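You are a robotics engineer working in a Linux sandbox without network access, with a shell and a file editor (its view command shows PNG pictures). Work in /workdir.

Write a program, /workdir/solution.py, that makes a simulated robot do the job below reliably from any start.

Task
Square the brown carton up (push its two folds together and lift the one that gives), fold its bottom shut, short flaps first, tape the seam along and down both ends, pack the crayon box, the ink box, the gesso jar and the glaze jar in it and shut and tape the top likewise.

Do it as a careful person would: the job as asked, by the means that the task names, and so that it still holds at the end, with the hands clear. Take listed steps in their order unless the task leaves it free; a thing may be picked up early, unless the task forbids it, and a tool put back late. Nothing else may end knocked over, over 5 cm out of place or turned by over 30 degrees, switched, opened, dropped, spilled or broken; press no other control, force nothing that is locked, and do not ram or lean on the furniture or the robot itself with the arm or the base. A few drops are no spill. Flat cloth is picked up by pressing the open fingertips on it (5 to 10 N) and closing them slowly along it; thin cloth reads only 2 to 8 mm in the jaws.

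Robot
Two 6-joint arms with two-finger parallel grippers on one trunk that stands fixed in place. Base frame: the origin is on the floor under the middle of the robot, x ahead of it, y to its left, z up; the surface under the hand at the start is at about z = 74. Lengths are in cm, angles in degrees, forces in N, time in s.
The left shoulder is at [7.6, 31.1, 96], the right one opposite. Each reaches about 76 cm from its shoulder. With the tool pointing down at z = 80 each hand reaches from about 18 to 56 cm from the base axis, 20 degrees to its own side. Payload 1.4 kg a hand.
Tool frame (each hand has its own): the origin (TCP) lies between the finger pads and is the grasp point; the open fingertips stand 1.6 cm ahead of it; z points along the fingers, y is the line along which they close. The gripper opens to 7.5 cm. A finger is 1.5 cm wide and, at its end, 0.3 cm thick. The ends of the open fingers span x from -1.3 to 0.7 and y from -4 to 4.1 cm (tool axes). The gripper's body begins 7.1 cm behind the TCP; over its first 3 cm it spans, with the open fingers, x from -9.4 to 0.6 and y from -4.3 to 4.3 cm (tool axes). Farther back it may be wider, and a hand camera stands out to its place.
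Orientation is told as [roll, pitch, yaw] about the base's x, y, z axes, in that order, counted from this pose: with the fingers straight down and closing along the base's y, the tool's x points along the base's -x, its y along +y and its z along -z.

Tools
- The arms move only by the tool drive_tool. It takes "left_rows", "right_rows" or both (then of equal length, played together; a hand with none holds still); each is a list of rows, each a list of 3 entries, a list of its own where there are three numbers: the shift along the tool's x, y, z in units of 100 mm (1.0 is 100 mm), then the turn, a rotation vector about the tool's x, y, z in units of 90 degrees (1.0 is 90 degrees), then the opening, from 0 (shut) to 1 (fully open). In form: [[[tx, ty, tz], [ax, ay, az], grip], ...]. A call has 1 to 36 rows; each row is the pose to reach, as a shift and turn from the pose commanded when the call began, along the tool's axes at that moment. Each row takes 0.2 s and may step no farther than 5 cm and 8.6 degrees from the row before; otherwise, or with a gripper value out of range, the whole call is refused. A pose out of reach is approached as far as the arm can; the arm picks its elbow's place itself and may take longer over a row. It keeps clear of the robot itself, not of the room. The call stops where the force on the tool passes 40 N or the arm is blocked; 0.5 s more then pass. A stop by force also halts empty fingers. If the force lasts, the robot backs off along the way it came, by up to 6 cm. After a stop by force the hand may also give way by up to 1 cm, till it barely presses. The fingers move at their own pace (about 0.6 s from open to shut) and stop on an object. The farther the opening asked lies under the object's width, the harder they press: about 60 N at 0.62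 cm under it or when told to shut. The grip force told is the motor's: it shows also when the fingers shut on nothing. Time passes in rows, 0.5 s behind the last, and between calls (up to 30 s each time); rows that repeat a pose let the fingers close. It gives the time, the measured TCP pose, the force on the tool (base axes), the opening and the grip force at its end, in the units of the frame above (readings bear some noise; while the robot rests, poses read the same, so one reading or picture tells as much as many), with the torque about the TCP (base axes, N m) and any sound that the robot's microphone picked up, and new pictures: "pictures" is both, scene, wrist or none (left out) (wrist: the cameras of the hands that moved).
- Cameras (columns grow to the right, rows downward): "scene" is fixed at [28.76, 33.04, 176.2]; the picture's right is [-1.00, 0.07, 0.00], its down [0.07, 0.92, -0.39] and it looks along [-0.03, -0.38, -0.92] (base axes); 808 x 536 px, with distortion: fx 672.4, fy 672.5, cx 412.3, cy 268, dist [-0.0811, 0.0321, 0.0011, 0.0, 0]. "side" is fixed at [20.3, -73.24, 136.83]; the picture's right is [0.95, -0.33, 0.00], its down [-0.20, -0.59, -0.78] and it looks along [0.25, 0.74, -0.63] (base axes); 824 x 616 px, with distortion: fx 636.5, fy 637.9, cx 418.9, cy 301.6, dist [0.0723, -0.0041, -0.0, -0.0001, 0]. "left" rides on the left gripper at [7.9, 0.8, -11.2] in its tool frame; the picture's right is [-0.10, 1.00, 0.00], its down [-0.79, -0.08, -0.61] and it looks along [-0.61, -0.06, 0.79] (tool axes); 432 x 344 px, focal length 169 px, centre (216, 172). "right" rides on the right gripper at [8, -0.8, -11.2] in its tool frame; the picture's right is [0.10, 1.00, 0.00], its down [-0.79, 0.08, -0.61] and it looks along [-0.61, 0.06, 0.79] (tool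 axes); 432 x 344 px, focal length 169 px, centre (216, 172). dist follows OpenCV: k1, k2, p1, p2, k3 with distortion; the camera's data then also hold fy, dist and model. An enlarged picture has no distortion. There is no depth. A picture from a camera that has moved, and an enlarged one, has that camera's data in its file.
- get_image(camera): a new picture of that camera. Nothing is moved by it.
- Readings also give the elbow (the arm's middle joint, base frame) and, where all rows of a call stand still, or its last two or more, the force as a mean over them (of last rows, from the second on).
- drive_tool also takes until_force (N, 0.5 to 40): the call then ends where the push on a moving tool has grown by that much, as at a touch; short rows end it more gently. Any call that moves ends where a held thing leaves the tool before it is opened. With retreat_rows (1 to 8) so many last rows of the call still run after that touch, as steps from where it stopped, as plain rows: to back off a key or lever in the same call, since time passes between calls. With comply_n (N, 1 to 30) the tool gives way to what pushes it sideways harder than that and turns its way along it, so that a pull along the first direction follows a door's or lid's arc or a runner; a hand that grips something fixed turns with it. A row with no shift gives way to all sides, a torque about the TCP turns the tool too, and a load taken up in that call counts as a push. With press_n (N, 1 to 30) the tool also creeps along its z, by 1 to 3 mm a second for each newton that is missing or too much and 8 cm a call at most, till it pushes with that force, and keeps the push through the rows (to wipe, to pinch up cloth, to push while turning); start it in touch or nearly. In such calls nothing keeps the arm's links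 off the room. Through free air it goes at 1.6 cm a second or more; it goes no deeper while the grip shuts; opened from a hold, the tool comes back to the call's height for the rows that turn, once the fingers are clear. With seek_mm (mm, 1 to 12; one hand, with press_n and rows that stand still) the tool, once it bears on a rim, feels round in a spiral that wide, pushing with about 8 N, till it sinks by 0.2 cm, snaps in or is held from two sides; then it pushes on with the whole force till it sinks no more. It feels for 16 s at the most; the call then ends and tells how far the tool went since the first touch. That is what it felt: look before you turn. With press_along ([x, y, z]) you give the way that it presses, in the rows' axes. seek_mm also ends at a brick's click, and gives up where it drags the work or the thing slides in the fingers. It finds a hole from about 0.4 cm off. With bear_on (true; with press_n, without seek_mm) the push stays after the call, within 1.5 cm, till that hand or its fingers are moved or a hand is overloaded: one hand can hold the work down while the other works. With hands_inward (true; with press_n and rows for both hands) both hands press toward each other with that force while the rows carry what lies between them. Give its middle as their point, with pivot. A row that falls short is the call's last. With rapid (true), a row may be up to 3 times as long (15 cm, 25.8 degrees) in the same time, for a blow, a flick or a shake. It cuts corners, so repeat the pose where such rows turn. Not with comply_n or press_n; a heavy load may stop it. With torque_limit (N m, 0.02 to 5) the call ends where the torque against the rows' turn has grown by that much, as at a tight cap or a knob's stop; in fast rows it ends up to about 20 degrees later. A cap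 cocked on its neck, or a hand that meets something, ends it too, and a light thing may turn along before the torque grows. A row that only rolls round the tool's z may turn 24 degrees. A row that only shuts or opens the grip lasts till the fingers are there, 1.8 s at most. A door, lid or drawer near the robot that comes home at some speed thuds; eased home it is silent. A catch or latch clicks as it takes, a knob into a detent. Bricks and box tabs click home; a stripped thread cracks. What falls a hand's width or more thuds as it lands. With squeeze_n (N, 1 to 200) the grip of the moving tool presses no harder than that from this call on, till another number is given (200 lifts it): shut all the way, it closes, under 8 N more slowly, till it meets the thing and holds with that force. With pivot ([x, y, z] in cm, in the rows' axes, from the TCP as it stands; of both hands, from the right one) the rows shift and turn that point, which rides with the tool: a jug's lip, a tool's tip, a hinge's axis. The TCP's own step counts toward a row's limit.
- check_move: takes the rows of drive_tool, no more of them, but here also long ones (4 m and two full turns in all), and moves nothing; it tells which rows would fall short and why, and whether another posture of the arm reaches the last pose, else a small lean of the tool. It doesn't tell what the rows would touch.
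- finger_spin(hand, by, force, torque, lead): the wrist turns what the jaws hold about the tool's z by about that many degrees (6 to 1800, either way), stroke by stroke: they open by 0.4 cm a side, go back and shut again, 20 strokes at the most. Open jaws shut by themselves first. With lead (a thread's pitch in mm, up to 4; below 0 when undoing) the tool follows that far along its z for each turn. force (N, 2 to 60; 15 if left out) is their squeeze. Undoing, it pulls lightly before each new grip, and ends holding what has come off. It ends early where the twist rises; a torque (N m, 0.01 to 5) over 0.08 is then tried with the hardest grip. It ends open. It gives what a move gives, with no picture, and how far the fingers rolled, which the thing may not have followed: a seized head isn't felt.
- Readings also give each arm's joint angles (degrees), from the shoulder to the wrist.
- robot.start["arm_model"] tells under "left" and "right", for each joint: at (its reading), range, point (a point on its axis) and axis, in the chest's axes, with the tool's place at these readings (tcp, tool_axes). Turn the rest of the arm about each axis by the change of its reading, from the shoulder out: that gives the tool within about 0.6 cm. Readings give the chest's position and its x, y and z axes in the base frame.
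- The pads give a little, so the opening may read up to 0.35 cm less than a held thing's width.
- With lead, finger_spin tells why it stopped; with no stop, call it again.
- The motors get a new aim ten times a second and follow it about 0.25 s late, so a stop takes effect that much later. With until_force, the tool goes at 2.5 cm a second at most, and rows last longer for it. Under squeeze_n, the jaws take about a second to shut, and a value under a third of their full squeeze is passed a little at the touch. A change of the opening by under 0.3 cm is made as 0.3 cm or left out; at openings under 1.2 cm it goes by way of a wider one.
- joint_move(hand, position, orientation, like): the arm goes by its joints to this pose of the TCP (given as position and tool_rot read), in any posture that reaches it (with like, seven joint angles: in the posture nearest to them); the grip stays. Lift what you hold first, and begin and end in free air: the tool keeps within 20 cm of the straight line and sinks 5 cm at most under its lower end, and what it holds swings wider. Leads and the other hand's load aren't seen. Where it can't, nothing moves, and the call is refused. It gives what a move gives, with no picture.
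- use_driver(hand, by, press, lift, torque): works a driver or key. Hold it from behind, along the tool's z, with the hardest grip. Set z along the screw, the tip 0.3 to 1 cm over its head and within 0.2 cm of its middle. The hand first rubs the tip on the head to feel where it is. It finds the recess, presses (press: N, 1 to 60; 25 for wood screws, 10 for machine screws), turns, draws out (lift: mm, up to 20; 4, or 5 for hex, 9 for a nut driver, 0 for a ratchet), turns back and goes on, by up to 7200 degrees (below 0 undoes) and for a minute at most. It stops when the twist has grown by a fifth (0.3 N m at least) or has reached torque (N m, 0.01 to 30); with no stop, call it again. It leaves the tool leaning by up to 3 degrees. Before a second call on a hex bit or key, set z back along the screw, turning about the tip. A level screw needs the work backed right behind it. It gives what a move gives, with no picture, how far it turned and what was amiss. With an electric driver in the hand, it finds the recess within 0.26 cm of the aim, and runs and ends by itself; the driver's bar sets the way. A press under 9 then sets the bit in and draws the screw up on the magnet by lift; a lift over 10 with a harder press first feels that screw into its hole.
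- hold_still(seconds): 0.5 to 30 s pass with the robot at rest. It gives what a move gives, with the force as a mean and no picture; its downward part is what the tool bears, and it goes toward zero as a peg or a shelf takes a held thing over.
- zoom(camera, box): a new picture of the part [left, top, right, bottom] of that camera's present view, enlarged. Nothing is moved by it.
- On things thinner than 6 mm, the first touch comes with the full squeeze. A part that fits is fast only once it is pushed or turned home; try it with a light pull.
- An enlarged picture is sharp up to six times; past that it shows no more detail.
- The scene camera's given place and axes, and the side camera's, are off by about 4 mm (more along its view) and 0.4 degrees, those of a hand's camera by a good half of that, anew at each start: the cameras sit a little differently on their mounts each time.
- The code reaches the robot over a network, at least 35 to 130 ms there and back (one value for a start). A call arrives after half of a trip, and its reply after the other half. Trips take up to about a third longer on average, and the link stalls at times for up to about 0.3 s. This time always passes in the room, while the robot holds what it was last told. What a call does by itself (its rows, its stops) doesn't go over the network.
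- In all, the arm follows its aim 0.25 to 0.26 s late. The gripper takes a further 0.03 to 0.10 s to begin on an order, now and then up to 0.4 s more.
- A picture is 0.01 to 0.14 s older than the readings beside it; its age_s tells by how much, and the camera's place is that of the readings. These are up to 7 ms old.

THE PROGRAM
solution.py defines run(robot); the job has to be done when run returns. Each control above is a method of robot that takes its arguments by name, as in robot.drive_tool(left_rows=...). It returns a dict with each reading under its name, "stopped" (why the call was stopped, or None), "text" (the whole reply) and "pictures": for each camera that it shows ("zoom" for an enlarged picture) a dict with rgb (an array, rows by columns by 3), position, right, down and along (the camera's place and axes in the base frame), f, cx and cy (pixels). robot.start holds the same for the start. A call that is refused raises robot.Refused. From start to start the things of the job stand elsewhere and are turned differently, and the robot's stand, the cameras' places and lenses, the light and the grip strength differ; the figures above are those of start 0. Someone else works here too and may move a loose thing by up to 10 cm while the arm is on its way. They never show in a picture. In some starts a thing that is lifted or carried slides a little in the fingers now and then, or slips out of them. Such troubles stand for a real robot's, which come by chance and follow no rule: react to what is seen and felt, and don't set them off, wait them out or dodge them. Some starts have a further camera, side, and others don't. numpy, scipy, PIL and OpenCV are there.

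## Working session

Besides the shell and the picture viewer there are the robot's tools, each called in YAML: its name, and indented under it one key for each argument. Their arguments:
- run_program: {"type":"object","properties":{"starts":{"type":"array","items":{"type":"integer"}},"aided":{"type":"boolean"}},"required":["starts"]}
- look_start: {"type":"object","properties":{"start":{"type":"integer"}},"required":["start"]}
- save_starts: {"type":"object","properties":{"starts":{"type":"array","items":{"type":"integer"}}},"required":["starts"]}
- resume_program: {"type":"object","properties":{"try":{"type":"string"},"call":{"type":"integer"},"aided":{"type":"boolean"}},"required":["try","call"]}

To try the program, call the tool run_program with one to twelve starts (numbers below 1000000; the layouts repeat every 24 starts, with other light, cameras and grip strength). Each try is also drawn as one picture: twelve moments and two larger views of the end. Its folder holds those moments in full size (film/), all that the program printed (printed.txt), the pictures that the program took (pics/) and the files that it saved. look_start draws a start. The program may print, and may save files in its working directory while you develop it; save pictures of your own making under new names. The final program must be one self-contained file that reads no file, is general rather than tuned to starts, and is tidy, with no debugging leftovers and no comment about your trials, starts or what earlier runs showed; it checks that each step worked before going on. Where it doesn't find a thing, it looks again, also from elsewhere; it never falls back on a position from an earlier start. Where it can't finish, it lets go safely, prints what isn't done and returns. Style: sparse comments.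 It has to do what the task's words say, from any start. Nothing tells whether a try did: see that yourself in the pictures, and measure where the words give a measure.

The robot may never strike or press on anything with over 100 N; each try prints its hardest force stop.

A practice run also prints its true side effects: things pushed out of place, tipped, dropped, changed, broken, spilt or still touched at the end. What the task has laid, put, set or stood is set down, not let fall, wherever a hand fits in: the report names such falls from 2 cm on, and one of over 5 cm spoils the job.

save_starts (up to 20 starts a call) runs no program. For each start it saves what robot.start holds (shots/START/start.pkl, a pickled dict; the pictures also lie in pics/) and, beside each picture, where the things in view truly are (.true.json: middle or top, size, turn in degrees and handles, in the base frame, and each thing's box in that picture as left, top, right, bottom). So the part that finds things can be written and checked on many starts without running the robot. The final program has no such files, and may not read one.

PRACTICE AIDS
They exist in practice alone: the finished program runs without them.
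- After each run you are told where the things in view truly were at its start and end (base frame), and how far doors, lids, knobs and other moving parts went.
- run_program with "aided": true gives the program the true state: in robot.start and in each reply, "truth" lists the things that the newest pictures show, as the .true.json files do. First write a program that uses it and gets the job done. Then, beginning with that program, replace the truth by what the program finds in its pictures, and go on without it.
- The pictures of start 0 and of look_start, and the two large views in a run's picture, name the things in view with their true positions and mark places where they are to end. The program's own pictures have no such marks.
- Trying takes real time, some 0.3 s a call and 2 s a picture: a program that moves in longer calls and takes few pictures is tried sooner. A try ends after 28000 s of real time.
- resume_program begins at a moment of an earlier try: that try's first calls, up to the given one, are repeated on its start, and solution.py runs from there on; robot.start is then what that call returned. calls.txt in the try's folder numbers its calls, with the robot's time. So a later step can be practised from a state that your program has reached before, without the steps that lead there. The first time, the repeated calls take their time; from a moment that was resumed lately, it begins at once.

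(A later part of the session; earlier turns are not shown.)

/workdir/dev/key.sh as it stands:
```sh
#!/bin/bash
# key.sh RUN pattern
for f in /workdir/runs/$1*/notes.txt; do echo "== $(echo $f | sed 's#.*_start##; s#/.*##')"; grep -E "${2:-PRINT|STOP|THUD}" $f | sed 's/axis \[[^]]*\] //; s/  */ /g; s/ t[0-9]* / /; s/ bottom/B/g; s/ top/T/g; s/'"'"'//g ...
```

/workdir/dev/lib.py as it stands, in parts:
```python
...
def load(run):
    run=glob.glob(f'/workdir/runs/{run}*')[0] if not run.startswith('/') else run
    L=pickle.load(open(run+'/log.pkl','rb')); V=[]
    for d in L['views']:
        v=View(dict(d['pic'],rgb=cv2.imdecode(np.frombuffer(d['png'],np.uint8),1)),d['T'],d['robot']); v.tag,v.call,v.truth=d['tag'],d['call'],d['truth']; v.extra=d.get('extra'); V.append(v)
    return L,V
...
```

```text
truly, at the start (base frame, cm): brown carton middle [44.0, -3.5, 74.2], turned -90.0 degrees; crayon box middle [43.5, 17.5, 75.2], turned -87.0 degrees; brown carton inside top [39.5, -3.5, 82.3], turned -90.0 degrees; ink box middle [55.8, 24.6, 75.8], turned -10.0 degrees; gesso jar middle [31.4, 11.0, 76.0], turned -83.0 degrees; glaze jar middle [34.5, 22.0, 76.0], turned -90.0 degrees; brown carton left bottom flap middle [35.3, -0.5, 74.8], turned to 0.0 degrees (shut 90.0, open 0.0); brown carton front bottom flap middle [34.9, -3.5, 74.2], turned to 0.0 degrees (shut 90.0, open 0.0); brown carton back bottom flap middle [34.9, -19.5, 75.1], turned to 0.0 degrees (shut 90.0, open 0.0); brown carton left wall middle [44.0, -0.5, 74.8], turned to 2.0 degrees (shut 90.0, open 0.0); brown carton back wall middle [44.0, -19.5, 75.1], turned to 178.0 degrees (shut 90.0, open 0.0); brown carton left top flap middle [52.7, -0.5, 74.8], turned to 0.0 degrees (shut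 90.0, open 0.0); brown carton front top flap middle [53.1, -3.5, 74.2], turned to 0.0 degrees (shut 90.0, open 0.0); brown carton back top flap middle [53.1, -19.5, 75.1], turned to 0.0 degrees (shut 90.0, open 0.0); leaflet middle [69.1, -11.5, 87.3], turned -90.0 degrees
truly, at the end (base frame, cm): brown carton middle [47.5, -8.4, 79.2], turned -45.0 degrees; crayon box middle [40.2, -8.3, 75.9], turned -51.0 degrees; brown carton inside top [41.7, -14.1, 74.8], turned -45.0 degrees; ink box middle [35.5, -12.4, 76.5], turned 136.0 degrees; gesso jar middle [47.0, -14.4, 76.7], turned -162.0 degrees; glaze jar middle [43.9, -20.7, 76.7], turned -177.0 degrees; ledge peg middle [32.5, -74.0, 75.8], turned -90.0 degrees; easel top rail middle [45.0, -54.5, 74.7], turned 0.0 degrees; easel mast middle [45.4, -60.0, 74.6], turned -90.0 degrees; easel upright middle [45.5, -65.0, 74.7], turned -90.0 degrees; ledge peg middle [32.5, -78.5, 75.8], turned -90.0 degrees; easel upright middle [45.5, -70.0, 74.7], turned -90.0 degrees; red tape gun middle [46.4, -41.1, 76.9], turned 0.0 degrees; brass rail nut middle [32.5, -84.0, 74.7], turned 180.0 degrees; brown carton back wall middle [35.9, -19.9, 79.2], turned to 90.2 degrees (shut 90.0, open 0.0); brown carton back top flap middle [38.8, -17.1, 84.3], turned to 90.1 degrees (shut 90.0, open 0.0)
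truly, parts that move: brown carton left bottom flap turns from 90 (shut) to 0 (open) degrees: 0 at the start, 0 to 117.6 on the way, 89.7 at the end; brown carton front bottom flap turns from 90 (shut) to 0 (open) degrees: 0 at the start, -0.5 to 90.3 on the way, 90 at the end; brown carton back bottom flap turns from 90 (shut) to 0 (open) degrees: 0 at the start, -1.1 to 90.3 on the way, 90 at the end; brown carton left wall turns from 90 (shut) to 0 (open) degrees: 2 at the start, 2 to 135 on the way, 89.8 at the end; brown carton back wall turns from 90 (shut) to 0 (open) degrees: 178 at the start, 45 to 178 on the way, 90.2 at the end; brown carton left top flap turns from 90 (shut) to 0 (open) degrees: 0 at the start, -1.7 to 114.8 on the way, 89.9 at the end; brown carton front top flap turns from 90 (shut) to 0 (open) degrees: 0 at the start, -0.9 to 90.3 on the way, 90.2 at the end; brown carton back top flap turns from 90 (shut) to 0 (open) degrees: 0 at the start, -1 to 90.3 on the way, 90.1 at the end
ok 515 1218 2367

start 64: the program ran to its end; ended at 1366 s after 557 calls; force stops 0; side effects: none; picture: runs/063_start64/film.png
truly, at the start (base frame, cm): brown carton middle [47.9, -2.8, 74.2], turned -106.0 degrees; crayon box middle [56.0, 18.1, 75.2], turned -96.0 degrees; brown carton inside top [43.6, -1.5, 82.3], turned -106.0 degrees; ink box middle [64.8, 20.7, 75.8], turned -77.0 degrees; gesso jar middle [46.6, 19.8, 76.0], turned -73.0 degrees; glaze jar middle [37.3, 21.4, 76.0], turned -5.0 degrees; brown carton back bottom flap middle [34.6, -15.6, 75.1], turned to 0.0 degrees (shut 90.0, open 0.0); brown carton back wall middle [43.4, -18.1, 75.1], turned to 178.0 degrees (shut 90.0, open 0.0); brown carton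 front bottom flap middle [39.1, -0.2, 74.2], turned to 0.0 degrees (shut 90.0, open 0.0); brown carton left bottom flap middle [40.4, 2.6, 74.8], turned to 0.0 degrees (shut 90.0, open 0.0); brown carton left wall middle [48.7, 0.1, 74.8], turned to 2.0 degrees (shut 90.0, open 0.0); brown carton back top flap middle [52.1, -20.7, 75.1], turned to 0.0 degrees (shut 90.0, open 0.0); brown carton front top flap middle [56.6, -5.4, 74.2], turned to 0.0 degrees (shut 90.0, open 0.0); brown carton left top flap middle [57.1, -2.4, 74.8], turned to 0.0 degrees (shut 90.0, open 0.0); leaflet middle [74.1, -11.5, 87.3], turned -90.0 degrees
truly, at the end (base frame, cm): brown carton middle [48.0, -10.4, 79.2], turned -49.0 degrees; crayon box middle [41.4, -10.0, 75.9], turned 127.0 degrees; brown carton inside top [41.9, -15.8, 74.8], turned -49.0 degrees; ink box middle [36.0, -13.8, 76.5], turned 133.0 degrees; gesso jar middle [46.8, -16.4, 76.7], turned 143.0 degrees; glaze jar middle [43.9, -22.5, 76.7], turned -75.0 degrees; ledge peg middle [37.5, -74.0, 75.8], turned -90.0 degrees; ledge peg middle [37.5, -78.5, 75.8], turned -90.0 degrees; easel top rail middle [50.0, -54.5, 74.7], turned 0.0 degrees; easel mast middle [50.4, -60.0, 74.6], turned -90.0 degrees; easel upright middle [50.5, -65.0, 74.7], turned -90.0 degrees; easel upright middle [50.5, -70.0, 74.7], turned -90.0 degrees; brass rail nut middle [37.5, -84.0, 74.7], turned 180.0 degrees; brown carton back wall middle [35.7, -21.2, 79.2], turned to 90.3 degrees (shut 90.0, open 0.0); brown carton back top flap middle [38.8, -18.5, 84.3], turned to 90.1 degrees (shut 90.0, open 0.0); red tape gun middle [55.0, -44.2, 76.9], turned 2.0 degrees
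truly, parts that move: brown carton back bottom flap turns from 90 (shut) to 0 (open) degrees: 0 at the start, -1.3 to 90.3 on the way, 90 at the end; brown carton back wall turns from 90 (shut) to 0 (open) degrees: 178 at the start, 45 to 178 on the way, 90.3 at the end; brown carton front bottom flap turns from 90 (shut) to 0 (open) degrees: 0 at the start, -1.6 to 90.3 on the way, 90 at the end; brown carton left bottom flap turns from 90 (shut) to 0 (open) degrees: 0 at the start, 0 to 117.4 on the way, 89.7 at the end; brown carton left wall turns from 90 (shut) to 0 (open) degrees: 2 at the start, 2 to 135 on the way, 89.7 at the end; brown carton back top flap turns from 90 (shut) to 0 (open) degrees: 0 at the start, -0.8 to 90.3 on the way, 90.1 at the end; brown carton front top flap turns from 90 (shut) to 0 (open) degrees: 0 at the start, -1 to 90.3 on the way, 90.2 at the end; brown carton left top flap turns from 90 (shut) to 0 (open) degrees: 0 at the start, -1.6 to 115.3 on the way, 90 at the end
ok 557 1366 2542

start 65: the program ran to its end; ended at 1222 s after 518 calls; force stops 0; side effects: none; picture: runs/063_start65/film.png
truly, at the start (base frame, cm): crayon box middle [48.5, 12.5, 75.2], turned -87.0 degrees; brown carton inside top [44.5, -8.5, 82.3], turned -90.0 degrees; ink box middle [38.7, 6.6, 75.8], turned -11.0 degrees; gesso jar middle [34.8, 17.6, 76.0], turned 172.0 degrees; glaze jar middle [64.7, 15.0, 76.0], turned -20.0 degrees; brown carton left bottom flap middle [40.3, -5.5, 74.8], turned to 0.0 degrees (shut 90.0, open 0.0); brown carton front bottom flap middle [39.9, -8.5, 74.2], turned to 0.0 degrees (shut 90.0, open 0.0); brown carton back bottom flap middle [39.9, -24.5, 75.1], turned to 0.0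 degrees (shut 90.0, open 0.0); brown carton left wall middle [49.0, -5.5, 74.8], turned to 2.0 degrees (shut 90.0, open 0.0); brown carton right bottom flap middle [40.2, -27.5, 74.5], turned to -0.0 degrees (shut 90.0, open 0.0); brown carton back wall middle [49.0, -24.5, 75.1], turned to 178.0 degrees (shut 90.0, open 0.0); brown carton right wall middle [49.0, -27.5, 74.5], turned to 2.0 degrees (shut 90.0, open 0.0); brown carton left top flap middle [57.7, -5.5, 74.8], turned to 0.0 degrees (shut 90.0, open 0.0); brown carton front top flap middle [58.1, -8.5, 74.2], turned to 0.0 degrees (shut 90.0, open 0.0); brown carton back top flap middle [58.1, -24.5, 75.1], turned to 0.0 degrees (shut 90.0, open 0.0)
truly, at the end (base frame, cm): brown carton middle [47.3, -10.4, 79.2], turned -46.0 degrees; crayon box middle [40.5, -10.3, 75.9], turned 131.0 degrees; brown carton inside top [41.5, -16.1, 74.8], turned -46.0 degrees; ink box middle [35.8, -14.2, 76.5], turned 135.0 degrees; gesso jar middle [47.2, -16.8, 76.7], turned 111.0 degrees; glaze jar middle [44.5, -23.2, 76.7], turned -67.0 degrees; ledge peg middle [37.5, -79.0, 75.8], turned -90.0 degrees; easel top rail middle [50.0, -59.5, 74.7], turned 0.0 degrees; easel mast middle [50.4, -65.0, 74.6], turned -90.0 degrees; easel upright middle [50.5, -70.0, 74.7], turned -90.0 degrees; red tape gun middle [51.2, -46.4, 76.9], turned 1.0 degrees; ledge peg middle [37.5, -83.5, 75.8], turned -90.0 degrees; brown carton back wall middle [35.6, -21.9, 79.2], turned to 90.0 degrees (shut 90.0, open 0.0); easel upright middle [50.5, -75.0, 74.7], turned -90.0 degrees; brown carton back top flap middle [38.5, -19.0, 84.3], turned to 90.1 degrees (shut 90.0, open 0.0); brown carton right top flap middle [46.4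, -21.2, 83.9], turned to 89.9 degrees (shut 90.0, open 0.0)
truly, parts that move: brown carton left bottom flap turns from 90 (shut) to 0 (open) degrees: 0 at the start, 0 to 123.5 on the way, 89.7 at the end; brown carton front bottom flap turns from 90 (shut) to 0 (open) degrees: 0 at the start, -1.7 to 90.3 on the way, 90 at the end; brown carton back bottom flap turns from 90 (shut) to 0 (open) degrees: 0 at the start, -1.3 to 90.3 on the way, 90 at the end; brown carton left wall turns from 90 (shut) to 0 (open) degrees: 2 at the start, 2 to 135 on the way, 90 at the end; brown carton right bottom flap turns from 90 (shut) to 0 (open) degrees: -0 at the start, -0 to 116.6 on the way, 89.7 at the end; brown carton back wall turns from 90 (shut) to 0 (open) degrees: 178 at the start, 45 to 178 on the way, 90 at the end; brown carton right wall turns from 90 (shut) to 0 (open) degrees: 2 at the start, 2 to 135 on the way, 90 at the end; brown carton left top flap turns from 90 (shut) to 0 (open) degrees: 0 at the start, -1.5 to 116.6 on the way, 89.9 at the end
ok 518 1222 2524

start 67: the program ran to its end; ended at 1200 s after 504 calls; force stops 0; side effects: none; picture: runs/063_start67/film.png
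truly, at the start (base frame, cm): brown carton middle [42.1, -18.9, 74.2], turned -69.0 degrees; crayon box middle [40.7, 8.4, 75.2], turned -151.0 degrees; brown carton inside top [37.9, -20.6, 82.3], turned -69.0 degrees; ink box middle [60.3, -0.8, 75.8], turned -171.0 degrees; gesso jar middle [41.1, -0.5, 76.0], turned -92.0 degrees; glaze jar middle [54.1, 6.4, 76.0], turned -4.0 degrees; brown carton left bottom flap middle [32.8, -19.3, 74.8], turned to 0.0 degrees (shut 90.0, open 0.0); brown carton front bottom flap middle [33.6, -22.3, 74.2], turned to 0.0 degrees (shut 90.0, open 0.0); brown carton left wall middle [41.0, -16.1, 74.8], turned to 2.0 degrees (shut 90.0, open 0.0); brown carton back bottom flap middle [39.3, -37.2, 75.1], turned to 0.0 degrees (shut 90.0, open 0.0); brown carton back wall middle [47.9, -33.9, 75.1], turned to 178.0 degrees (shut 90.0, open 0.0); brown carton right bottom flap middle [40.8, -39.8, 74.5], turned to -0.0 degrees (shut 90.0, open 0.0); brown carton left top flap middle [49.1, -13.0, 74.8], turned to 0.0 degrees (shut 90.0, open 0.0); brown carton front top flap middle [50.6, -15.6, 74.2], turned to 0.0 degrees (shut 90.0, open 0.0); brown carton right wall middle [49.0, -36.7, 74.5], turned to 2.0 degrees (shut 90.0, open 0.0); brown carton back top flap middle [56.4, -30.5, 75.1], turned to 0.0 degrees (shut 90.0, open 0.0)
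truly, at the end (base frame, cm): brown carton middle [47.4, -10.3, 79.2], turned -46.0 degrees; crayon box middle [40.8, -10.1, 75.9], turned -50.0 degrees; brown carton inside top [41.5, -16.0, 74.8], turned -46.0 degrees; ink box middle [36.1, -13.9, 76.5], turned -43.0 degrees; gesso jar middle [46.8, -16.4, 76.7], turned -162.0 degrees; glaze jar middle [44.3, -22.5, 76.7], turned -73.0 degrees; easel top rail middle [50.0, -69.5, 74.7], turned 0.0 degrees; red tape gun middle [54.1, -56.1, 76.9], turned -1.0 degrees; brown carton back wall middle [35.7, -21.8, 79.2], turned to 90.2 degrees (shut 90.0, open 0.0); easel mast middle [50.4, -75.0, 74.6], turned -90.0 degrees; brown carton back top flap middle [38.6, -18.9, 84.3], turned to 90.1 degrees (shut 90.0, open 0.0); easel upright middle [50.5, -80.0, 74.7], turned -90.0 degrees; ledge peg middle [37.5, -89.0, 75.8], turned -90.0 degrees; brown carton right top flap middle [46.5, -21.1, 83.9], turned to 89.9 degrees (shut 90.0, open 0.0)
truly, parts that move: brown carton left bottom flap turns from 90 (shut) to 0 (open) degrees: 0 at the start, 0 to 115.3 on the way, 89.7 at the end; brown carton front bottom flap turns from 90 (shut) to 0 (open) degrees: 0 at the start, -1.9 to 90.3 on the way, 90 at the end; brown carton left wall turns from 90 (shut) to 0 (open) degrees: 2 at the start, 2 to 135 on the way, 89.8 at the end; brown carton back bottom flap turns from 90 (shut) to 0 (open) degrees: 0 at the start, -1.5 to 90.3 on the way, 90 at the end; brown carton back wall turns from 90 (shut) to 0 (open) degrees: 178 at the start, 45 to 178 on the way, 90.2 at the end; brown carton right bottom flap turns from 90 (shut) to 0 (open) degrees: -0 at the start, -0 to 122.6 on the way, 89.7 at the end; brown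 carton left top flap turns from 90 (shut) to 0 (open) degrees: 0 at the start, -1.6 to 114.6 on the way, 89.9 at the end; brown carton front top flap turns from 90 (shut) to 0 (open) degrees: 0 at the start, -0.6 to 90.3 on the way, 90.2 at the end
ok 504 1200 2363

start 68: the program ran to its end; ended at 1273 s after 541 calls; force stops 0; side effects: none; picture: runs/063_start68/film.png
truly, at the start (base frame, cm): crayon box middle [45.1, 20.2, 75.2], turned -86.0 degrees; brown carton inside top [34.1, -3.1, 82.3], turned -87.0 degrees; ink box middle [61.9, 15.7, 75.8], turned -19.0 degrees; gesso jar middle [35.9, 14.1, 76.0], turned -26.0 degrees; glaze jar middle [37.3, 21.9, 76.0], turned 95.0 degrees; brown carton left bottom flap middle [29.7, -0.3, 74.8], turned to 0.0 degrees (shut 90.0, open 0.0); brown carton front bottom flap middle [29.4, -3.3, 74.2], turned to 0.0 degrees (shut 90.0, open 0.0); brown carton left wall middle [38.4, 0.2, 74.8], turned to 2.0 degrees (shut 90.0, open 0.0); brown carton back bottom flap middle [30.2, -19.3, 75.1], turned to 0.0 degrees (shut 90.0, open 0.0); brown carton back wall middle [39.3, -18.8, 75.1], turned to 178.0 degrees (shut 90.0, open 0.0); brown carton right bottom flap middle [30.7, -22.2, 74.5], turned to -0.0 degrees (shut 90.0, open 0.0); brown carton left top flap middle [47.1, 0.6, 74.8], turned to 0.0 degrees (shut 90.0, open 0.0); brown carton front top flap middle [47.7, -2.4, 74.2], turned to 0.0 degrees (shut 90.0, open 0.0); brown carton right wall middle [39.5, -21.8, 74.5], turned to 2.0 degrees (shut 90.0, open 0.0); brown carton back top flap middle [48.5, -18.4, 75.1], turned to 0.0 degrees (shut 90.0, open 0.0); brown carton right top flap middle [48.2, -21.4, 74.5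], turned to -0.0 degrees (shut 90.0, open 0.0)
truly, at the end (base frame, cm): brown carton middle [47.4, -9.7, 79.2], turned -45.0 degrees; crayon box middle [40.4, -9.8, 75.9], turned 130.0 degrees; brown carton inside top [41.6, -15.4, 74.8], turned -45.0 degrees; ink box middle [35.8, -13.5, 76.5], turned 134.0 degrees; gesso jar middle [46.8, -15.7, 76.7], turned -88.0 degrees; glaze jar middle [44.2, -22.1, 76.7], turned 8.0 degrees; ledge peg middle [32.5, -74.0, 75.8], turned -90.0 degrees; easel top rail middle [45.0, -54.5, 74.7], turned 0.0 degrees; easel mast middle [45.4, -60.0, 74.6], turned -90.0 degrees; easel upright middle [45.5, -65.0, 74.7], turned -90.0 degrees; ledge peg middle [32.5, -78.5, 75.8], turned -90.0 degrees; easel upright middle [45.5, -70.0, 74.7], turned -90.0 degrees; red tape gun middle [47.5, -44.3, 76.9], turned -4.0 degrees; brass rail nut middle [32.5, -84.0, 74.7], turned 180.0 degrees; brown carton back wall middle [35.9, -21.3, 79.2], turned to 90.4 degrees (shut 90.0, open 0.0); brown carton back top flap middle [38.8, -18.4, 84.3], turned to 90.1 degrees (shut 90.0, open 0.0)
truly, parts that move: brown carton left bottom flap turns from 90 (shut) to 0 (open) degrees: 0 at the start, 0 to 116.8 on the way, 89.7 at the end; brown carton front bottom flap turns from 90 (shut) to 0 (open) degrees: 0 at the start, -1.4 to 90.3 on the way, 90 at the end; brown carton left wall turns from 90 (shut) to 0 (open) degrees: 2 at the start, 2 to 135 on the way, 89.6 at the end; brown carton back bottom flap turns from 90 (shut) to 0 (open) degrees: 0 at the start, -0.9 to 90.3 on the way, 90 at the end; brown carton back wall turns from 90 (shut) to 0 (open) degrees: 178 at the start, 45 to 178 on the way, 90.4 at the end; brown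 carton right bottom flap turns from 90 (shut) to 0 (open) degrees: -0 at the start, -0 to 117.3 on the way, 89.7 at the end; brown carton left top flap turns from 90 (shut) to 0 (open) degrees: 0 at the start, -1.5 to 114.4 on the way, 89.9 at the end; brown carton front top flap turns from 90 (shut) to 0 (open) degrees: 0 at the start, -0.4 to 90.3 on the way, 90.2 at the end
ok 541 1272 2490

start 69: the program ran to its end; ended at 901 s after 415 calls; force stops 0; side effects: kit crayons on the floor; kit crayons was dropped, not set down; crayon box was let fall 74 cm into its place; picture: runs/063_start69/film.png
truly, at the start (base frame, cm): brown carton middle [49.9, -16.7, 74.2], turned -81.0 degrees; crayon box middle [56.3, 9.9, 75.2], turned -92.0 degrees; brown carton inside top [45.5, -17.4, 82.3], turned -81.0 degrees; ink box middle [66.6, 10.0, 75.8], turned 35.0 degrees; gesso jar middle [46.0, 0.6, 76.0], turned 60.0 degrees; glaze jar middle [43.8, 10.7, 76.0], turned -28.0 degrees; brown carton left bottom flap middle [40.8, -15.1, 74.8], turned to 0.0 degrees (shut 90.0, open 0.0); brown carton front bottom flap middle [40.9, -18.2, 74.2], turned to 0.0 degrees (shut 90.0, open 0.0); brown carton left wall middle [49.4, -13.8, 74.8], turned to 2.0 degrees (shut 90.0, open 0.0); brown carton back bottom flap middle [43.4, -34.0, 75.1], turned to 0.0 degrees (shut 90.0, open 0.0); brown carton left top flap middle [58.1, -12.4, 74.8], turned to 0.0 degrees (shut 90.0, open 0.0); brown carton right bottom flap middle [44.2, -36.9, 74.5], turned to -0.0 degrees (shut 90.0, open 0.0); brown carton back wall middle [52.4, -32.5, 75.1], turned to 178.0 degrees (shut 90.0, open 0.0); brown carton front top flap middle [58.9, -15.3,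 74.2], turned to 0.0 degrees (shut 90.0, open 0.0); brown carton right wall middle [52.9, -35.5, 74.5], turned to 2.0 degrees (shut 90.0, open 0.0); brown carton back top flap middle [61.4, -31.1, 75.1], turned to 0.0 degrees (shut 90.0, open 0.0)
truly, at the end (base frame, cm): brown carton middle [54.2, -21.8, 79.2], turned -81.0 degrees; crayon box middle [42.1, 31.3, 1.2], turned -35.0 degrees; brown carton inside top [46.1, -23.1, 74.8], turned -81.0 degrees; ink box middle [66.6, 10.0, 75.8], turned 35.0 degrees; gesso jar middle [46.0, 0.6, 76.0], turned 60.0 degrees; glaze jar middle [43.8, 10.7, 76.0], turned -28.0 degrees; brown carton left top flap middle [44.4, -12.1, 88.0], turned to 0.0 degrees (shut 90.0, open 0.0); brown carton left wall middle [44.4, -12.1, 79.2], turned to 89.4 degrees (shut 90.0, open 0.0); brown carton back top flap middle [38.1, -24.5, 88.4], turned to 1.1 degrees (shut 90.0, open 0.0); brown carton left bottom flap middle [45.0, -16.1, 74.6], turned to 89.8 degrees (shut 90.0, open 0.0); brown carton front top flap middle [54.2, -21.8, 88.4], turned to 0.0 degrees (shut 90.0, open 0.0); brown carton back wall middle [38.0, -24.5, 79.2], turned to 90.6 degrees (shut 90.0, open 0.0); brown carton right top flap middle [47.8, -34.1, 88.0], turned to 1.5 degrees (shut 90.0, open 0.0); brown carton back bottom flap middle [42.0, -23.9, 74.2], turned to 90.0 degrees (shut 90.0, open 0.0); brown carton front bottom flap middle [50.1, -22.5, 74.2], turned to 90.1 degrees (shut 90.0, open 0.0); brown carton right wall middle [47.8, -34.2, 79.2], turned to 89.4 degrees (shut 90.0, open 0.0)
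truly, parts that move: brown carton left bottom flap turns from 90 (shut) to 0 (open) degrees: 0 at the start, 0 to 123.3 on the way, 89.8 at the end; brown carton front bottom flap turns from 90 (shut) to 0 (open) degrees: 0 at the start, -1.5 to 90.3 on the way, 90.1 at the end; brown carton left wall turns from 90 (shut) to 0 (open) degrees: 2 at the start, 2 to 129.7 on the way, 89.4 at the end; brown carton back bottom flap turns from 90 (shut) to 0 (open) degrees: 0 at the start, -1.5 to 90.3 on the way, 90 at the end; brown carton left top flap turns from 90 (shut) to 0 (open) degrees: 0 at the start, 0 to 0 on the way, 0 at the end; brown carton right bottom flap turns from 90 (shut) to 0 (open) degrees: -0 at the start, -0 to 121.3 on the way, 89.8 at the end; brown carton back wall turns from 90 (shut) to 0 (open) degrees: 178 at the start, 50.3 to 178 on the way, 90.6 at the end; brown carton front top flap turns from 90 (shut) to 0 (open) degrees: 0 at the start, -0.2 to 1.5 on the way, 0 at the end
FAILED 10 Trouble('it did not work in several tries')

start 70: the program ran to its end; ended at 1285 s after 536 calls; force stops 0; side effects: none; picture: runs/063_start70/film.png
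truly, at the start (base frame, cm): brown carton middle [48.2, -4.5, 74.2], turned -84.0 degrees; crayon box middle [64.6, 18.9, 75.2], turned 84.0 degrees; brown carton inside top [43.8, -5.0, 82.3], turned -84.0 degrees; ink box middle [55.4, 15.9, 75.8], turned 59.0 degrees; gesso jar middle [42.6, 13.0, 76.0], turned -93.0 degrees; glaze jar middle [44.7, 24.5, 76.0], turned 176.0 degrees; brown carton front bottom flap middle [39.2, -5.4, 74.2], turned to 0.0 degrees (shut 90.0, open 0.0); brown carton left bottom flap middle [39.2, -2.4, 74.8], turned to 0.0 degrees (shut 90.0, open 0.0); brown carton back bottom flap middle [40.8, -21.3, 75.1], turned to 0.0 degrees (shut 90.0, open 0.0); brown carton right bottom flap middle [41.5, -24.3, 74.5], turned to -0.0 degrees (shut 90.0, open 0.0); brown carton left wall middle [47.9, -1.5, 74.8], turned to 2.0 degrees (shut 90.0, open 0.0); brown carton back wall middle [49.9, -20.4, 75.1], turned to 178.0 degrees (shut 90.0, open 0.0); brown carton right wall middle [50.2, -23.4, 74.5], turned to 2.0 degrees (shut 90.0, open 0.0); brown carton left top flap middle [56.6, -0.6, 74.8], turned to 0.0 degrees (shut 90.0, open 0.0); brown carton front top flap middle [57.3, -3.5, 74.2], turned to 0.0 degrees (shut 90.0, open 0.0); brown carton back top flap middle [59.0, -19.4, 75.1], turned to 0.0 degrees (shut 90.0, open 0.0)
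truly, at the end (base frame, cm): brown carton middle [47.4, -8.7, 79.2], turned -45.0 degrees; crayon box middle [40.9, -8.1, 75.9], turned -49.0 degrees; brown carton inside top [41.6, -14.5, 74.8], turned -45.0 degrees; ink box middle [35.8, -12.7, 76.5], turned -42.0 degrees; gesso jar middle [47.7, -15.2, 76.7], turned -153.0 degrees; glaze jar middle [44.2, -21.2, 76.7], turned 89.0 degrees; ledge peg middle [37.5, -74.0, 75.8], turned -90.0 degrees; ledge peg middle [37.5, -78.5, 75.8], turned -90.0 degrees; easel top rail middle [50.0, -54.5, 74.7], turned 0.0 degrees; easel mast middle [50.4, -60.0, 74.6], turned -90.0 degrees; easel upright middle [50.5, -65.0, 74.7], turned -90.0 degrees; easel upright middle [50.5, -70.0, 74.7], turned -90.0 degrees; brass rail nut middle [37.5, -84.0, 74.7], turned 180.0 degrees; red tape gun middle [53.2, -43.4, 76.9], turned 1.0 degrees; brown carton back wall middle [35.9, -20.4, 79.2], turned to 90.2 degrees (shut 90.0, open 0.0); brown carton back top flap middle [38.8, -17.5, 84.3], turned to 90.1 degrees (shut 90.0, open 0.0)
truly, parts that move: brown carton front bottom flap turns from 90 (shut) to 0 (open) degrees: 0 at the start, -1.1 to 90.3 on the way, 90 at the end; brown carton left bottom flap turns from 90 (shut) to 0 (open) degrees: 0 at the start, 0 to 117.5 on the way, 89.7 at the end; brown carton back bottom flap turns from 90 (shut) to 0 (open) degrees: 0 at the start, -1.2 to 90.3 on the way, 90 at the end; brown carton right bottom flap turns from 90 (shut) to 0 (open) degrees: -0 at the start, -0 to 117.2 on the way, 89.7 at the end; brown carton left wall turns from 90 (shut) to 0 (open) degrees: 2 at the start, 2 to 135 on the way, 89.8 at the end; brown carton back wall turns from 90 (shut)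 to 0 (open) degrees: 178 at the start, 45 to 178 on the way, 90.2 at the end; brown carton right wall turns from 90 (shut) to 0 (open) degrees: 2 at the start, 2 to 135 on the way, 89.8 at the end; brown carton left top flap turns from 90 (shut) to 0 (open) degrees: 0 at the start, -0.9 to 115.9 on the way, 89.9 at the end
ok 536 1284 2619

start 71: the program ran to its end; ended at 1300 s after 550 calls; force stops 0; side effects: none; picture: runs/063_start71/film.png
truly, at the start (base frame, cm): brown carton middle [50.1, -13.7, 74.2], turned -92.0 degrees; crayon box middle [50.9, 8.1, 75.2], turned 63.0 degrees; brown carton inside top [45.7, -13.5, 82.3], turned -92.0 degrees; ink box middle [65.8, 7.0, 75.8], turned 16.0 degrees; gesso jar middle [36.9, 5.5, 76.0], turned -102.0 degrees; glaze jar middle [38.1, 13.3, 76.0], turned -73.0 degrees; brown carton front bottom flap middle [41.0, -13.3, 74.2], turned to 0.0 degrees (shut 90.0, open 0.0); brown carton left bottom flap middle [41.5, -10.3, 74.8], turned to 0.0 degrees (shut 90.0, open 0.0); brown carton back bottom flap middle [40.4, -29.3, 75.1], turned to 0.0 degrees (shut 90.0, open 0.0); brown carton left wall middle [50.2, -10.7, 74.8], turned to 2.0 degrees (shut 90.0, open 0.0); brown carton right bottom flap middle [40.6, -32.3, 74.5], turned to -0.0 degrees (shut 90.0, open 0.0); brown carton back wall middle [49.5, -29.7, 75.1], turned to 178.0 degrees (shut 90.0, open 0.0); brown carton right wall middle [49.4, -32.7, 74.5], turned to 2.0 degrees (shut 90.0, open 0.0); brown carton left top flap middle [59.0, -11.0, 74.8], turned to 0.0 degrees (shut 90.0, open 0.0); brown carton front top flap middle [59.2, -14.1, 74.2], turned to 0.0 degrees (shut 90.0, open 0.0); brown carton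 back top flap middle [58.6, -30.0, 75.1], turned to 0.0 degrees (shut 90.0, open 0.0)
truly, at the end (base frame, cm): brown carton middle [47.1, -9.9, 79.2], turned -45.0 degrees; crayon box middle [39.9, -9.6, 75.9], turned 130.0 degrees; brown carton inside top [41.3, -15.7, 74.8], turned -45.0 degrees; ink box middle [35.3, -13.8, 76.5], turned 137.0 degrees; gesso jar middle [46.5, -15.9, 76.7], turned 177.0 degrees; glaze jar middle [44.1, -22.7, 76.7], turned -125.0 degrees; easel top rail middle [50.0, -64.5, 74.7], turned 0.0 degrees; easel mast middle [50.4, -70.0, 74.6], turned -90.0 degrees; ledge peg middle [37.5, -84.0, 75.8], turned -90.0 degrees; red tape gun middle [53.5, -50.9, 76.9], turned 0.0 degrees; brown carton back wall middle [35.6, -21.5, 79.2], turned to 90.3 degrees (shut 90.0, open 0.0); easel upright middle [50.5, -75.0, 74.7], turned -90.0 degrees; brown carton back top flap middle [38.4, -18.6, 84.3], turned to 90.1 degrees (shut 90.0, open 0.0); ledge peg middle [37.5, -88.5, 75.8], turned -90.0 degrees; easel upright middle [50.5, -80.0, 74.7], turned -90.0 degrees
truly, parts that move: brown carton front bottom flap turns from 90 (shut) to 0 (open) degrees: 0 at the start, -1 to 90.3 on the way, 90 at the end; brown carton left bottom flap turns from 90 (shut) to 0 (open) degrees: 0 at the start, 0 to 116.3 on the way, 89.7 at the end; brown carton back bottom flap turns from 90 (shut) to 0 (open) degrees: 0 at the start, -1.1 to 90.3 on the way, 90 at the end; brown carton left wall turns from 90 (shut) to 0 (open) degrees: 2 at the start, 2 to 135 on the way, 89.7 at the end; brown carton right bottom flap turns from 90 (shut) to 0 (open) degrees: -0 at the start, -0 to 117.9 on the way, 89.7 at the end; brown carton back wall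 turns from 90 (shut) to 0 (open) degrees: 178 at the start, 45 to 178 on the way, 90.3 at the end; brown carton right wall turns from 90 (shut) to 0 (open) degrees: 2 at the start, 2 to 135 on the way, 89.7 at the end; brown carton left top flap turns from 90 (shut) to 0 (open) degrees: 0 at the start, -1.8 to 114.1 on the way, 89.9 at the end
ok 550 1299 2456

start 90: the program ran to its end; ended at 1282 s after 543 calls; force stops 0; side effects: none; picture: runs/063_start90/film.png
truly, at the start (base frame, cm): brown carton middle [47.2, -5.2, 74.2], turned -73.0 degrees; crayon box middle [53.0, 20.5, 75.2], turned -89.0 degrees; brown carton inside top [43.0, -6.5, 82.3], turned -73.0 degrees; ink box middle [63.2, 20.0, 75.8], turned 157.0 degrees; gesso jar middle [42.5, 12.3, 76.0], turned 138.0 degrees; glaze jar middle [43.8, 21.7, 76.0], turned 167.0 degrees; brown carton left bottom flap middle [38.0, -4.9, 74.8], turned to 0.0 degrees (shut 90.0, open 0.0); brown carton front bottom flap middle [38.5, -7.9, 74.2], turned to 0.0 degrees (shut 90.0, open 0.0); brown carton left wall middle [46.4, -2.3, 74.8], turned to 2.0 degrees (shut 90.0, open 0.0); brown carton back bottom flap middle [43.1, -23.2, 75.1], turned to 0.0 degrees (shut 90.0, open 0.0); brown carton left top flap middle [54.7, 0.2, 74.8], turned to 0.0 degrees (shut 90.0, open 0.0); brown carton right bottom flap middle [44.3, -25.9, 74.5], turned to -0.0 degrees (shut 90.0, open 0.0); brown carton front top flap middle [56.0, -2.6, 74.2], turned to 0.0 degrees (shut 90.0, open 0.0); brown carton back wall middle [51.8, -20.5, 75.1], turned to 178.0 degrees (shut 90.0, open 0.0); brown carton right wall middle [52.7, -23.5, 74.5], turned to 2.0 degrees (shut 90.0, open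 0.0); brown carton back top flap middle [60.6, -17.9, 75.1], turned to 0.0 degrees (shut 90.0, open 0.0)
truly, at the end (base frame, cm): brown carton middle [52.4, -9.0, 79.2], turned -45.0 degrees; crayon box middle [45.8, -8.7, 75.9], turned 131.0 degrees; brown carton inside top [46.6, -14.7, 74.8], turned -45.0 degrees; ink box middle [40.7, -12.8, 76.5], turned -45.0 degrees; gesso jar middle [52.8, -15.5, 76.7], turned 78.0 degrees; glaze jar middle [49.2, -21.8, 76.7], turned 59.0 degrees; ledge peg middle [42.5, -74.0, 75.8], turned -90.0 degrees; ledge peg middle [42.5, -78.5, 75.8], turned -90.0 degrees; easel top rail middle [55.0, -54.5, 74.7], turned 0.0 degrees; easel mast middle [55.4, -60.0, 74.6], turned -90.0 degrees; easel upright middle [55.5, -65.0, 74.7], turned -90.0 degrees; easel upright middle [55.5, -70.0, 74.7], turned -90.0 degrees; red tape gun middle [55.0, -42.7, 76.9], turned -2.0 degrees; brown carton back wall middle [40.8, -20.5, 79.2], turned to 90.2 degrees (shut 90.0, open 0.0)
truly, parts that move: brown carton left bottom flap turns from 90 (shut) to 0 (open) degrees: 0 at the start, 0 to 116.4 on the way, 89.7 at the end; brown carton front bottom flap turns from 90 (shut) to 0 (open) degrees: 0 at the start, -0.7 to 90.3 on the way, 90 at the end; brown carton left wall turns from 90 (shut) to 0 (open) degrees: 2 at the start, 2 to 135 on the way, 89.8 at the end; brown carton back bottom flap turns from 90 (shut) to 0 (open) degrees: 0 at the start, 0 to 90.3 on the way, 90 at the end; brown carton left top flap turns from 90 (shut) to 0 (open) degrees: 0 at the start, -1 to 116.5 on the way, 89.9 at the end; brown carton right bottom flap turns from 90 (shut) to 0 (open) degrees: -0 at the start, -0 to 117.7 on the way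, 89.7 at the end; brown carton front top flap turns from 90 (shut) to 0 (open) degrees: 0 at the start, -0.8 to 90.3 on the way, 90.2 at the end; brown carton back wall turns from 90 (shut) to 0 (open) degrees: 178 at the start, 45 to 178 on the way, 90.2 at the end
ok 543 1282 2406
```

```bash
cd /workdir; W=170 dev/key.sh 063; grep -n "== 10" runs/063_start69/notes.txt; awk '/== 10/{f=1} f' runs/063_start69/notes.txt | cut -c1-220 | head -60
```

```text
== 60
== 61
== 62
#272 !the fingers missed the crayon box.
== 63
== 64
#309 STOP stopped in row 1 (left hand): the held thing left the tool
#309 !a move was cut short: stopped in row 1 (left hand): the held thing left the tool
#326 STOP stopped in row 21 (left hand): the held thing left the tool
#326 !a move was cut short: stopped in row 21 (left hand): the held thing left the tool
== 65
== 67
#319 STOP stopped in row 5 (right hand): the held thing left the tool
#319 !a move was cut short: stopped in row 5 (right hand): the held thing left the tool
== 68
#280 !the fingers missed the crayon box.
== 69
#268 THUD drive_tool
#302 !the crayon box is not to be seen.
#334 !the crayon box is not to be seen.
#338 !there is no room or reach to take the crayon box.
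#370 !the crayon box is not to be seen.
#385 !the crayon box is out of reach.
#388 !there is no room or reach to take the crayon box.
#413 !the crayon box is not to be seen.
#415 !there is no room or reach to take the crayon box.
== 70
== 71
#309 STOP stopped in row 4 (right hand): the held thing left the tool
#309 !a move was cut short: stopped in row 4 (right hand): the held thing left the tool
#467 !the tape gun does not sit well in the hand.
== 90
#312 !the fingers missed the ink box.
67:#252 t650 == 10 pack the crayon box
#252 t650 == 10 pack the crayon box
#253 t650   see crayon box [55.55  9.55 88.   73.85] q 0.84 1 true [56.3  9.9 75.2] -92.00 0
#257 t670   see crayon box [55.55  9.4  88.   73.85] q 0.73 2 true [56.3  9.9 75.2] -92.00 0
#268 t691 THUD drive_tool
#273 t704   poor fit crayon box [  34.     21.   -175.5    73.85] 0.16
#278 t710   poor fit crayon box [ 37.85  10.65 -91.    73.85] 0.05
#283 t715   poor fit crayon box [  50.95   20.05 -180.     73.85] 0.02
#288 t721   poor fit crayon box [ 43.    10.5  -79.    73.85] -0.02
#289 t721   poor fit crayon box [  43.1   -66.1  -176.5    73.85] 0.22
#289 t721   poor fit crayon box [ 40.3  -77.45 -90.    73.85] 0.20
#289 t721   poor fit crayon box [ 72.2  -67.2   99.    73.85] 0.12
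#289 t721   poor fit crayon box [ 66.35 -76.3  -87.5   73.85] 0.26
#294 t729   poor fit crayon box [ 40.3  -77.45  90.    73.85] 0.21
#294 t729   poor fit crayon box [  69.8   -64.5  -179.     73.85] 0.19
#294 t729   poor fit crayon box [ 71.75 -66.65 -76.5   73.85] 0.12
#294 t729   poor fit crayon box [  40.95  -64.4  -133.5    73.85] 0.20
#297 t734   poor fit crayon box [ 40.25 -77.45 -90.    73.85] 0.17
#297 t734   poor fit crayon box [  69.9   -64.5  -178.     73.85] 0.19
#297 t734   poor fit crayon box [ 40.85 -64.5   48.    73.85] 0.16
#297 t734   poor fit crayon box [ 71.95 -66.9  102.    73.85] 0.12
#302 t743 PRINT Trying again: the crayon box is not to be seen.
#303 t743   poor fit crayon box [ 70.05 -64.5    0.    73.85] 0.26
#304 t743   poor fit crayon box [ 69.75 -64.2   -7.    73.85] 0.15
#305 t743   poor fit crayon box [ 70.05 -64.5    0.    73.85] 0.24
#306 t743   poor fit crayon box [ 69.75 -64.2   -7.5   73.85] 0.15
#307 t743   poor fit crayon box [ 72.75 -67.25 -88.    73.85] 0.29
#307 t743   poor fit crayon box [ 43.05 -66.     0.    73.85] 0.19
#307 t743   poor fit crayon box [ 40.25 -77.45  90.    73.85] 0.20
#307 t743   see crayon box [ 41.   -74.     0.    73.85] q 0.20 1 true [42.1 31.3  1.2] -35.00 0
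#311 t757   poor fit crayon box [ 44.85 -74.15  -0.5   73.85] 0.18
#314 t760   poor fit crayon box [ 49.75 -66.4    0.    73.85] 0.28
#317 t763   poor fit crayon box [ 43.05 -73.3    1.5   73.85] 0.11
#320 t766   poor fit crayon box [ 42.95 -73.85   3.5   73.85] 0.20
#321 t766   poor fit crayon box [ 40.25 -77.5  -90.    73.85] 0.15
#321 t766   poor fit crayon box [ 43.   -66.4    0.5   73.85] 0.19
#321 t766   poor fit crayon box [  63.75  -65.95 -179.5    73.85] 0.19
#321 t766   poor fit crayon box [ 63.4  -71.8   -1.5   73.85] 0.26
#326 t777   poor fit crayon box [ 40.2  -77.5   90.    73.85] 0.19
#326 t777   poor fit crayon box [  63.75  -65.95 -179.5    73.85] 0.18
#326 t777   poor fit crayon box [ 42.95 -66.4    0.5   73.85] 0.18
#326 t777   poor fit crayon box [ 63.4  -71.8   -1.5   73.85] 0.26
#329 t783   poor fit crayon box [ 40.25 -77.45  90.5   73.85] 0.14
#329 t783   poor fit crayon box [  69.65  -64.45 -179.     73.85] 0.13
#329 t783   poor fit crayon box [ 43.   -66.4    0.5   73.85] 0.16
#329 t783   poor fit crayon box [ 72.8  -68.3  -88.    73.85] 0.24
#334 t791 PRINT Trying again: the crayon box is not to be seen.
#335 t791   poor fit crayon box [ 72.75 -67.25 -88.    73.85] 0.29
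#336 t791   poor fit crayon box [ 72.75 -67.2  -88.    73.85] 0.29
#337 t791   see crayon box [ 72.75 -68.25 -88.    73.85] q 0.30 1 true [42.1 31.3  1.2] -35.00 0
#338 t797 PRINT Trying again: there is no room or reach to take the crayon box.
#339 t797   poor fit crayon box [ 72.75 -67.2  -88.    73.85] 0.29
#340 t797   poor fit crayon box [ 72.75 -67.2  -88.    73.85] 0.28
#341 t797   poor fit crayon box [ 72.75 -67.2  -88.    73.85] 0.28
#342 t797   poor fit crayon box [ 72.75 -67.2  -88.    73.85] 0.29
#343 t797   poor fit crayon box [ 43.05 -66.     0.    73.85] 0.19
#343 t797   poor fit crayon box [ 40.3  -77.45 -90.    73.85] 0.20
#343 t797   see crayon box [ 41.   -74.     0.    73.85] q 0.20 1 true [42.1 31.3  1.2] -35.00 0
#347 t808   poor fit crayon box [ 44.8  -74.15   0.    73.85] 0.18
#350 t810   poor fit crayon box [ 49.7  -66.35   0.    73.85] 0.27
#353 t813   poor fit crayon box [ 43.05 -73.3    1.5   73.85] 0.12
```

View /workdir/runs/063_start69/film.png

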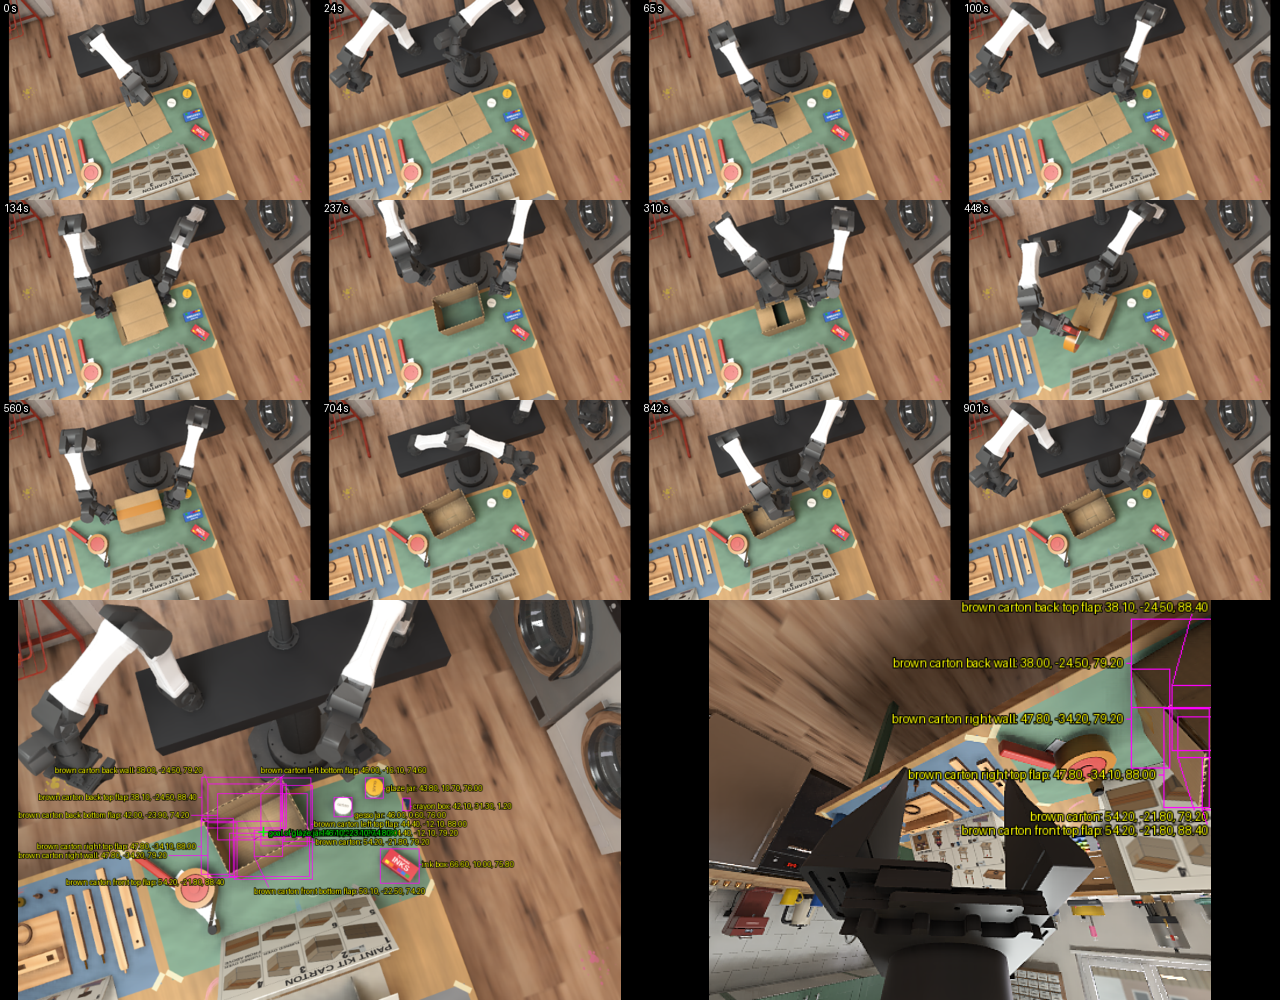

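```bash
cd /workdir; python3 - <<'E'
import pickle
L=pickle.load(open('runs/063_start69/log.pkl','rb'))['log']
for r in L:
    if 258<=r['call']<=270: print(r['call'],r['name'],r['left_position'],r['left_grip_width'],r.get('heard'))
E
for s in 62:272 68:280 90:312; do n=${s%%:*}; c=${s##*:}; echo == $n; awk -v c=$c '{k=substr($1,2)+0; if (k>=c-22 && k<=c+12) print}' runs/063_start$n/notes.txt | cut -c1-170; done
```

```text
258 drive_tool [56.18, 9.43, 79.84] 7.49 None
259 drive_tool [56.13, 9.42, 77.28] 7.49 None
260 drive_tool [56.25, 9.47, 77.05] 7.49 None
261 drive_tool [56.33, 9.39, 77.11] 5.21 None
262 drive_tool [56.44, 9.41, 78.99] 5.21 None
263 drive_tool [56.23, 9.44, 84.8] 5.21 None
264 drive_tool [40.57, 20.6, 84.95] 5.21 None
265 drive_tool [40.49, 20.63, 78.86] 5.21 None
266 drive_tool [40.53, 20.59, 76.62] 5.18 None
267 drive_tool [40.53, 20.57, 76.69] 5.18 None
268 drive_tool [40.63, 20.57, 76.71] 7.46 thud, thud
269 drive_tool [39.15, 19.92, 84.51] 7.46 None
270 drive_tool [21.92, 59.68, 100.69] 7.46 None
== 62
#253 t646   see carton [ 46.35 -11.5    0.6   73.9   90.4   90.    90.    90.    90.  ] q 0.59 3 true [ 46.7  -11.65  82.3 ] axis [1.   0.01 0.  ] age 0 corner 89.80 yaw 
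#253 t646    . stances [ 44.  -20.5  15. ] ((62, -5), 40, 0) ((70, 15), 40, 0.4)
#263 t670   poor fit carton [ 46.8  -20.45  14.4   73.9   92.    90.    90.    90.    90.  ] 0.20
#263 t670    . tip 219.69 -59.31
#263 t670   see carton [ 44.05 -20.5   15.    73.9   89.6    0.     0.     0.     0.  ] q 0.51 3 true [ 44.4  -20.75  79.2 ] axis [ 0.  0. -1.] age 0 corner 89.80 yaw -75
#263 t670 == 10 pack the crayon box
#264 t670   see crayon box [  53.55   19.   -180.5    73.9 ] q 0.92 1 true [54.1 18.7 75.2] -1.00 0
#268 t692   see crayon box [  53.6   19.  -180.5   73.9] q 0.69 2 true [54.1 18.7 75.2] -1.00 0
#272 t700 PRINT Trying again: the fingers missed the crayon box.
#276 t702   see crayon box [  54.75    9.9  -170.5    73.9 ] q 0.71 2 true [55.3  9.5 75.2] 8.00 0
#280 t705   see crayon box [  54.8    9.8 -172.    73.9] q 0.69 2 true [55.3  9.5 75.2] 8.00 0
== 68
#261 t684   see crayon box [44.5 20.1 94.  73.7] q 0.72 2 true [45.1 20.2 75.2] -86.00 0
#276 t716   see crayon box [  42.2     5.85 -160.     73.7 ] q 0.67 2 true [42.7  6.  75.2] 19.00 0
#280 t723 PRINT Trying again: the fingers missed the crayon box.
#284 t726   see crayon box [  35.05    2.4  -161.     73.7 ] q 0.75 2 true [35.7  2.4 75.2] 20.00 0
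#288 t728   see crayon box [  35.1     2.35 -159.5    73.7 ] q 0.68 2 true [35.7  2.4 75.2] 20.00 0
== 90
#290 t737    . down (15.8, 0) [-0.    0.06  0.11] -0.10 4.95
#291 t740    . down (11.8, 0.2) [ 0.03 -0.08 -0.18] 0.17 4.95
#292 t742    . down (8, 0.4) [ 0.07  0.05 -0.01] -0.01 4.95
#293 t744    . down (4.5, 1) [ 0.02 -0.   -0.26] 0.24 4.95
#294 t745    . down (2, 1) [ 0.18 -0.11 -0.06] 0.03 4.95
#295 t747    . down (0.2, 1) [-0.04 -0.29 -0.29] 0.34 4.95
#301 t758    . inside crayon box 0.72 0.62
#301 t758 == 11 pack the ink box
#303 t758   see ink box [ 62.45  20.   156.5   73.85] q 0.77 2 true [63.2 20.  75.8] 157.00 0
#307 t767   see ink box [ 62.55  20.1  155.5   73.85] q 0.58 2 true [63.2 20.  75.8] 157.00 0
#312 t776 PRINT Trying again: the fingers missed the ink box.
#316 t779   see ink box [ 54.4   17.75 156.5   73.85] q 0.54 2 true [55.1 17.6 75.8] 155.00 0
#320 t782   see ink box [ 54.4   17.75 154.5   73.85] q 0.56 2 true [55.1 17.6 75.8] 155.00 0
```

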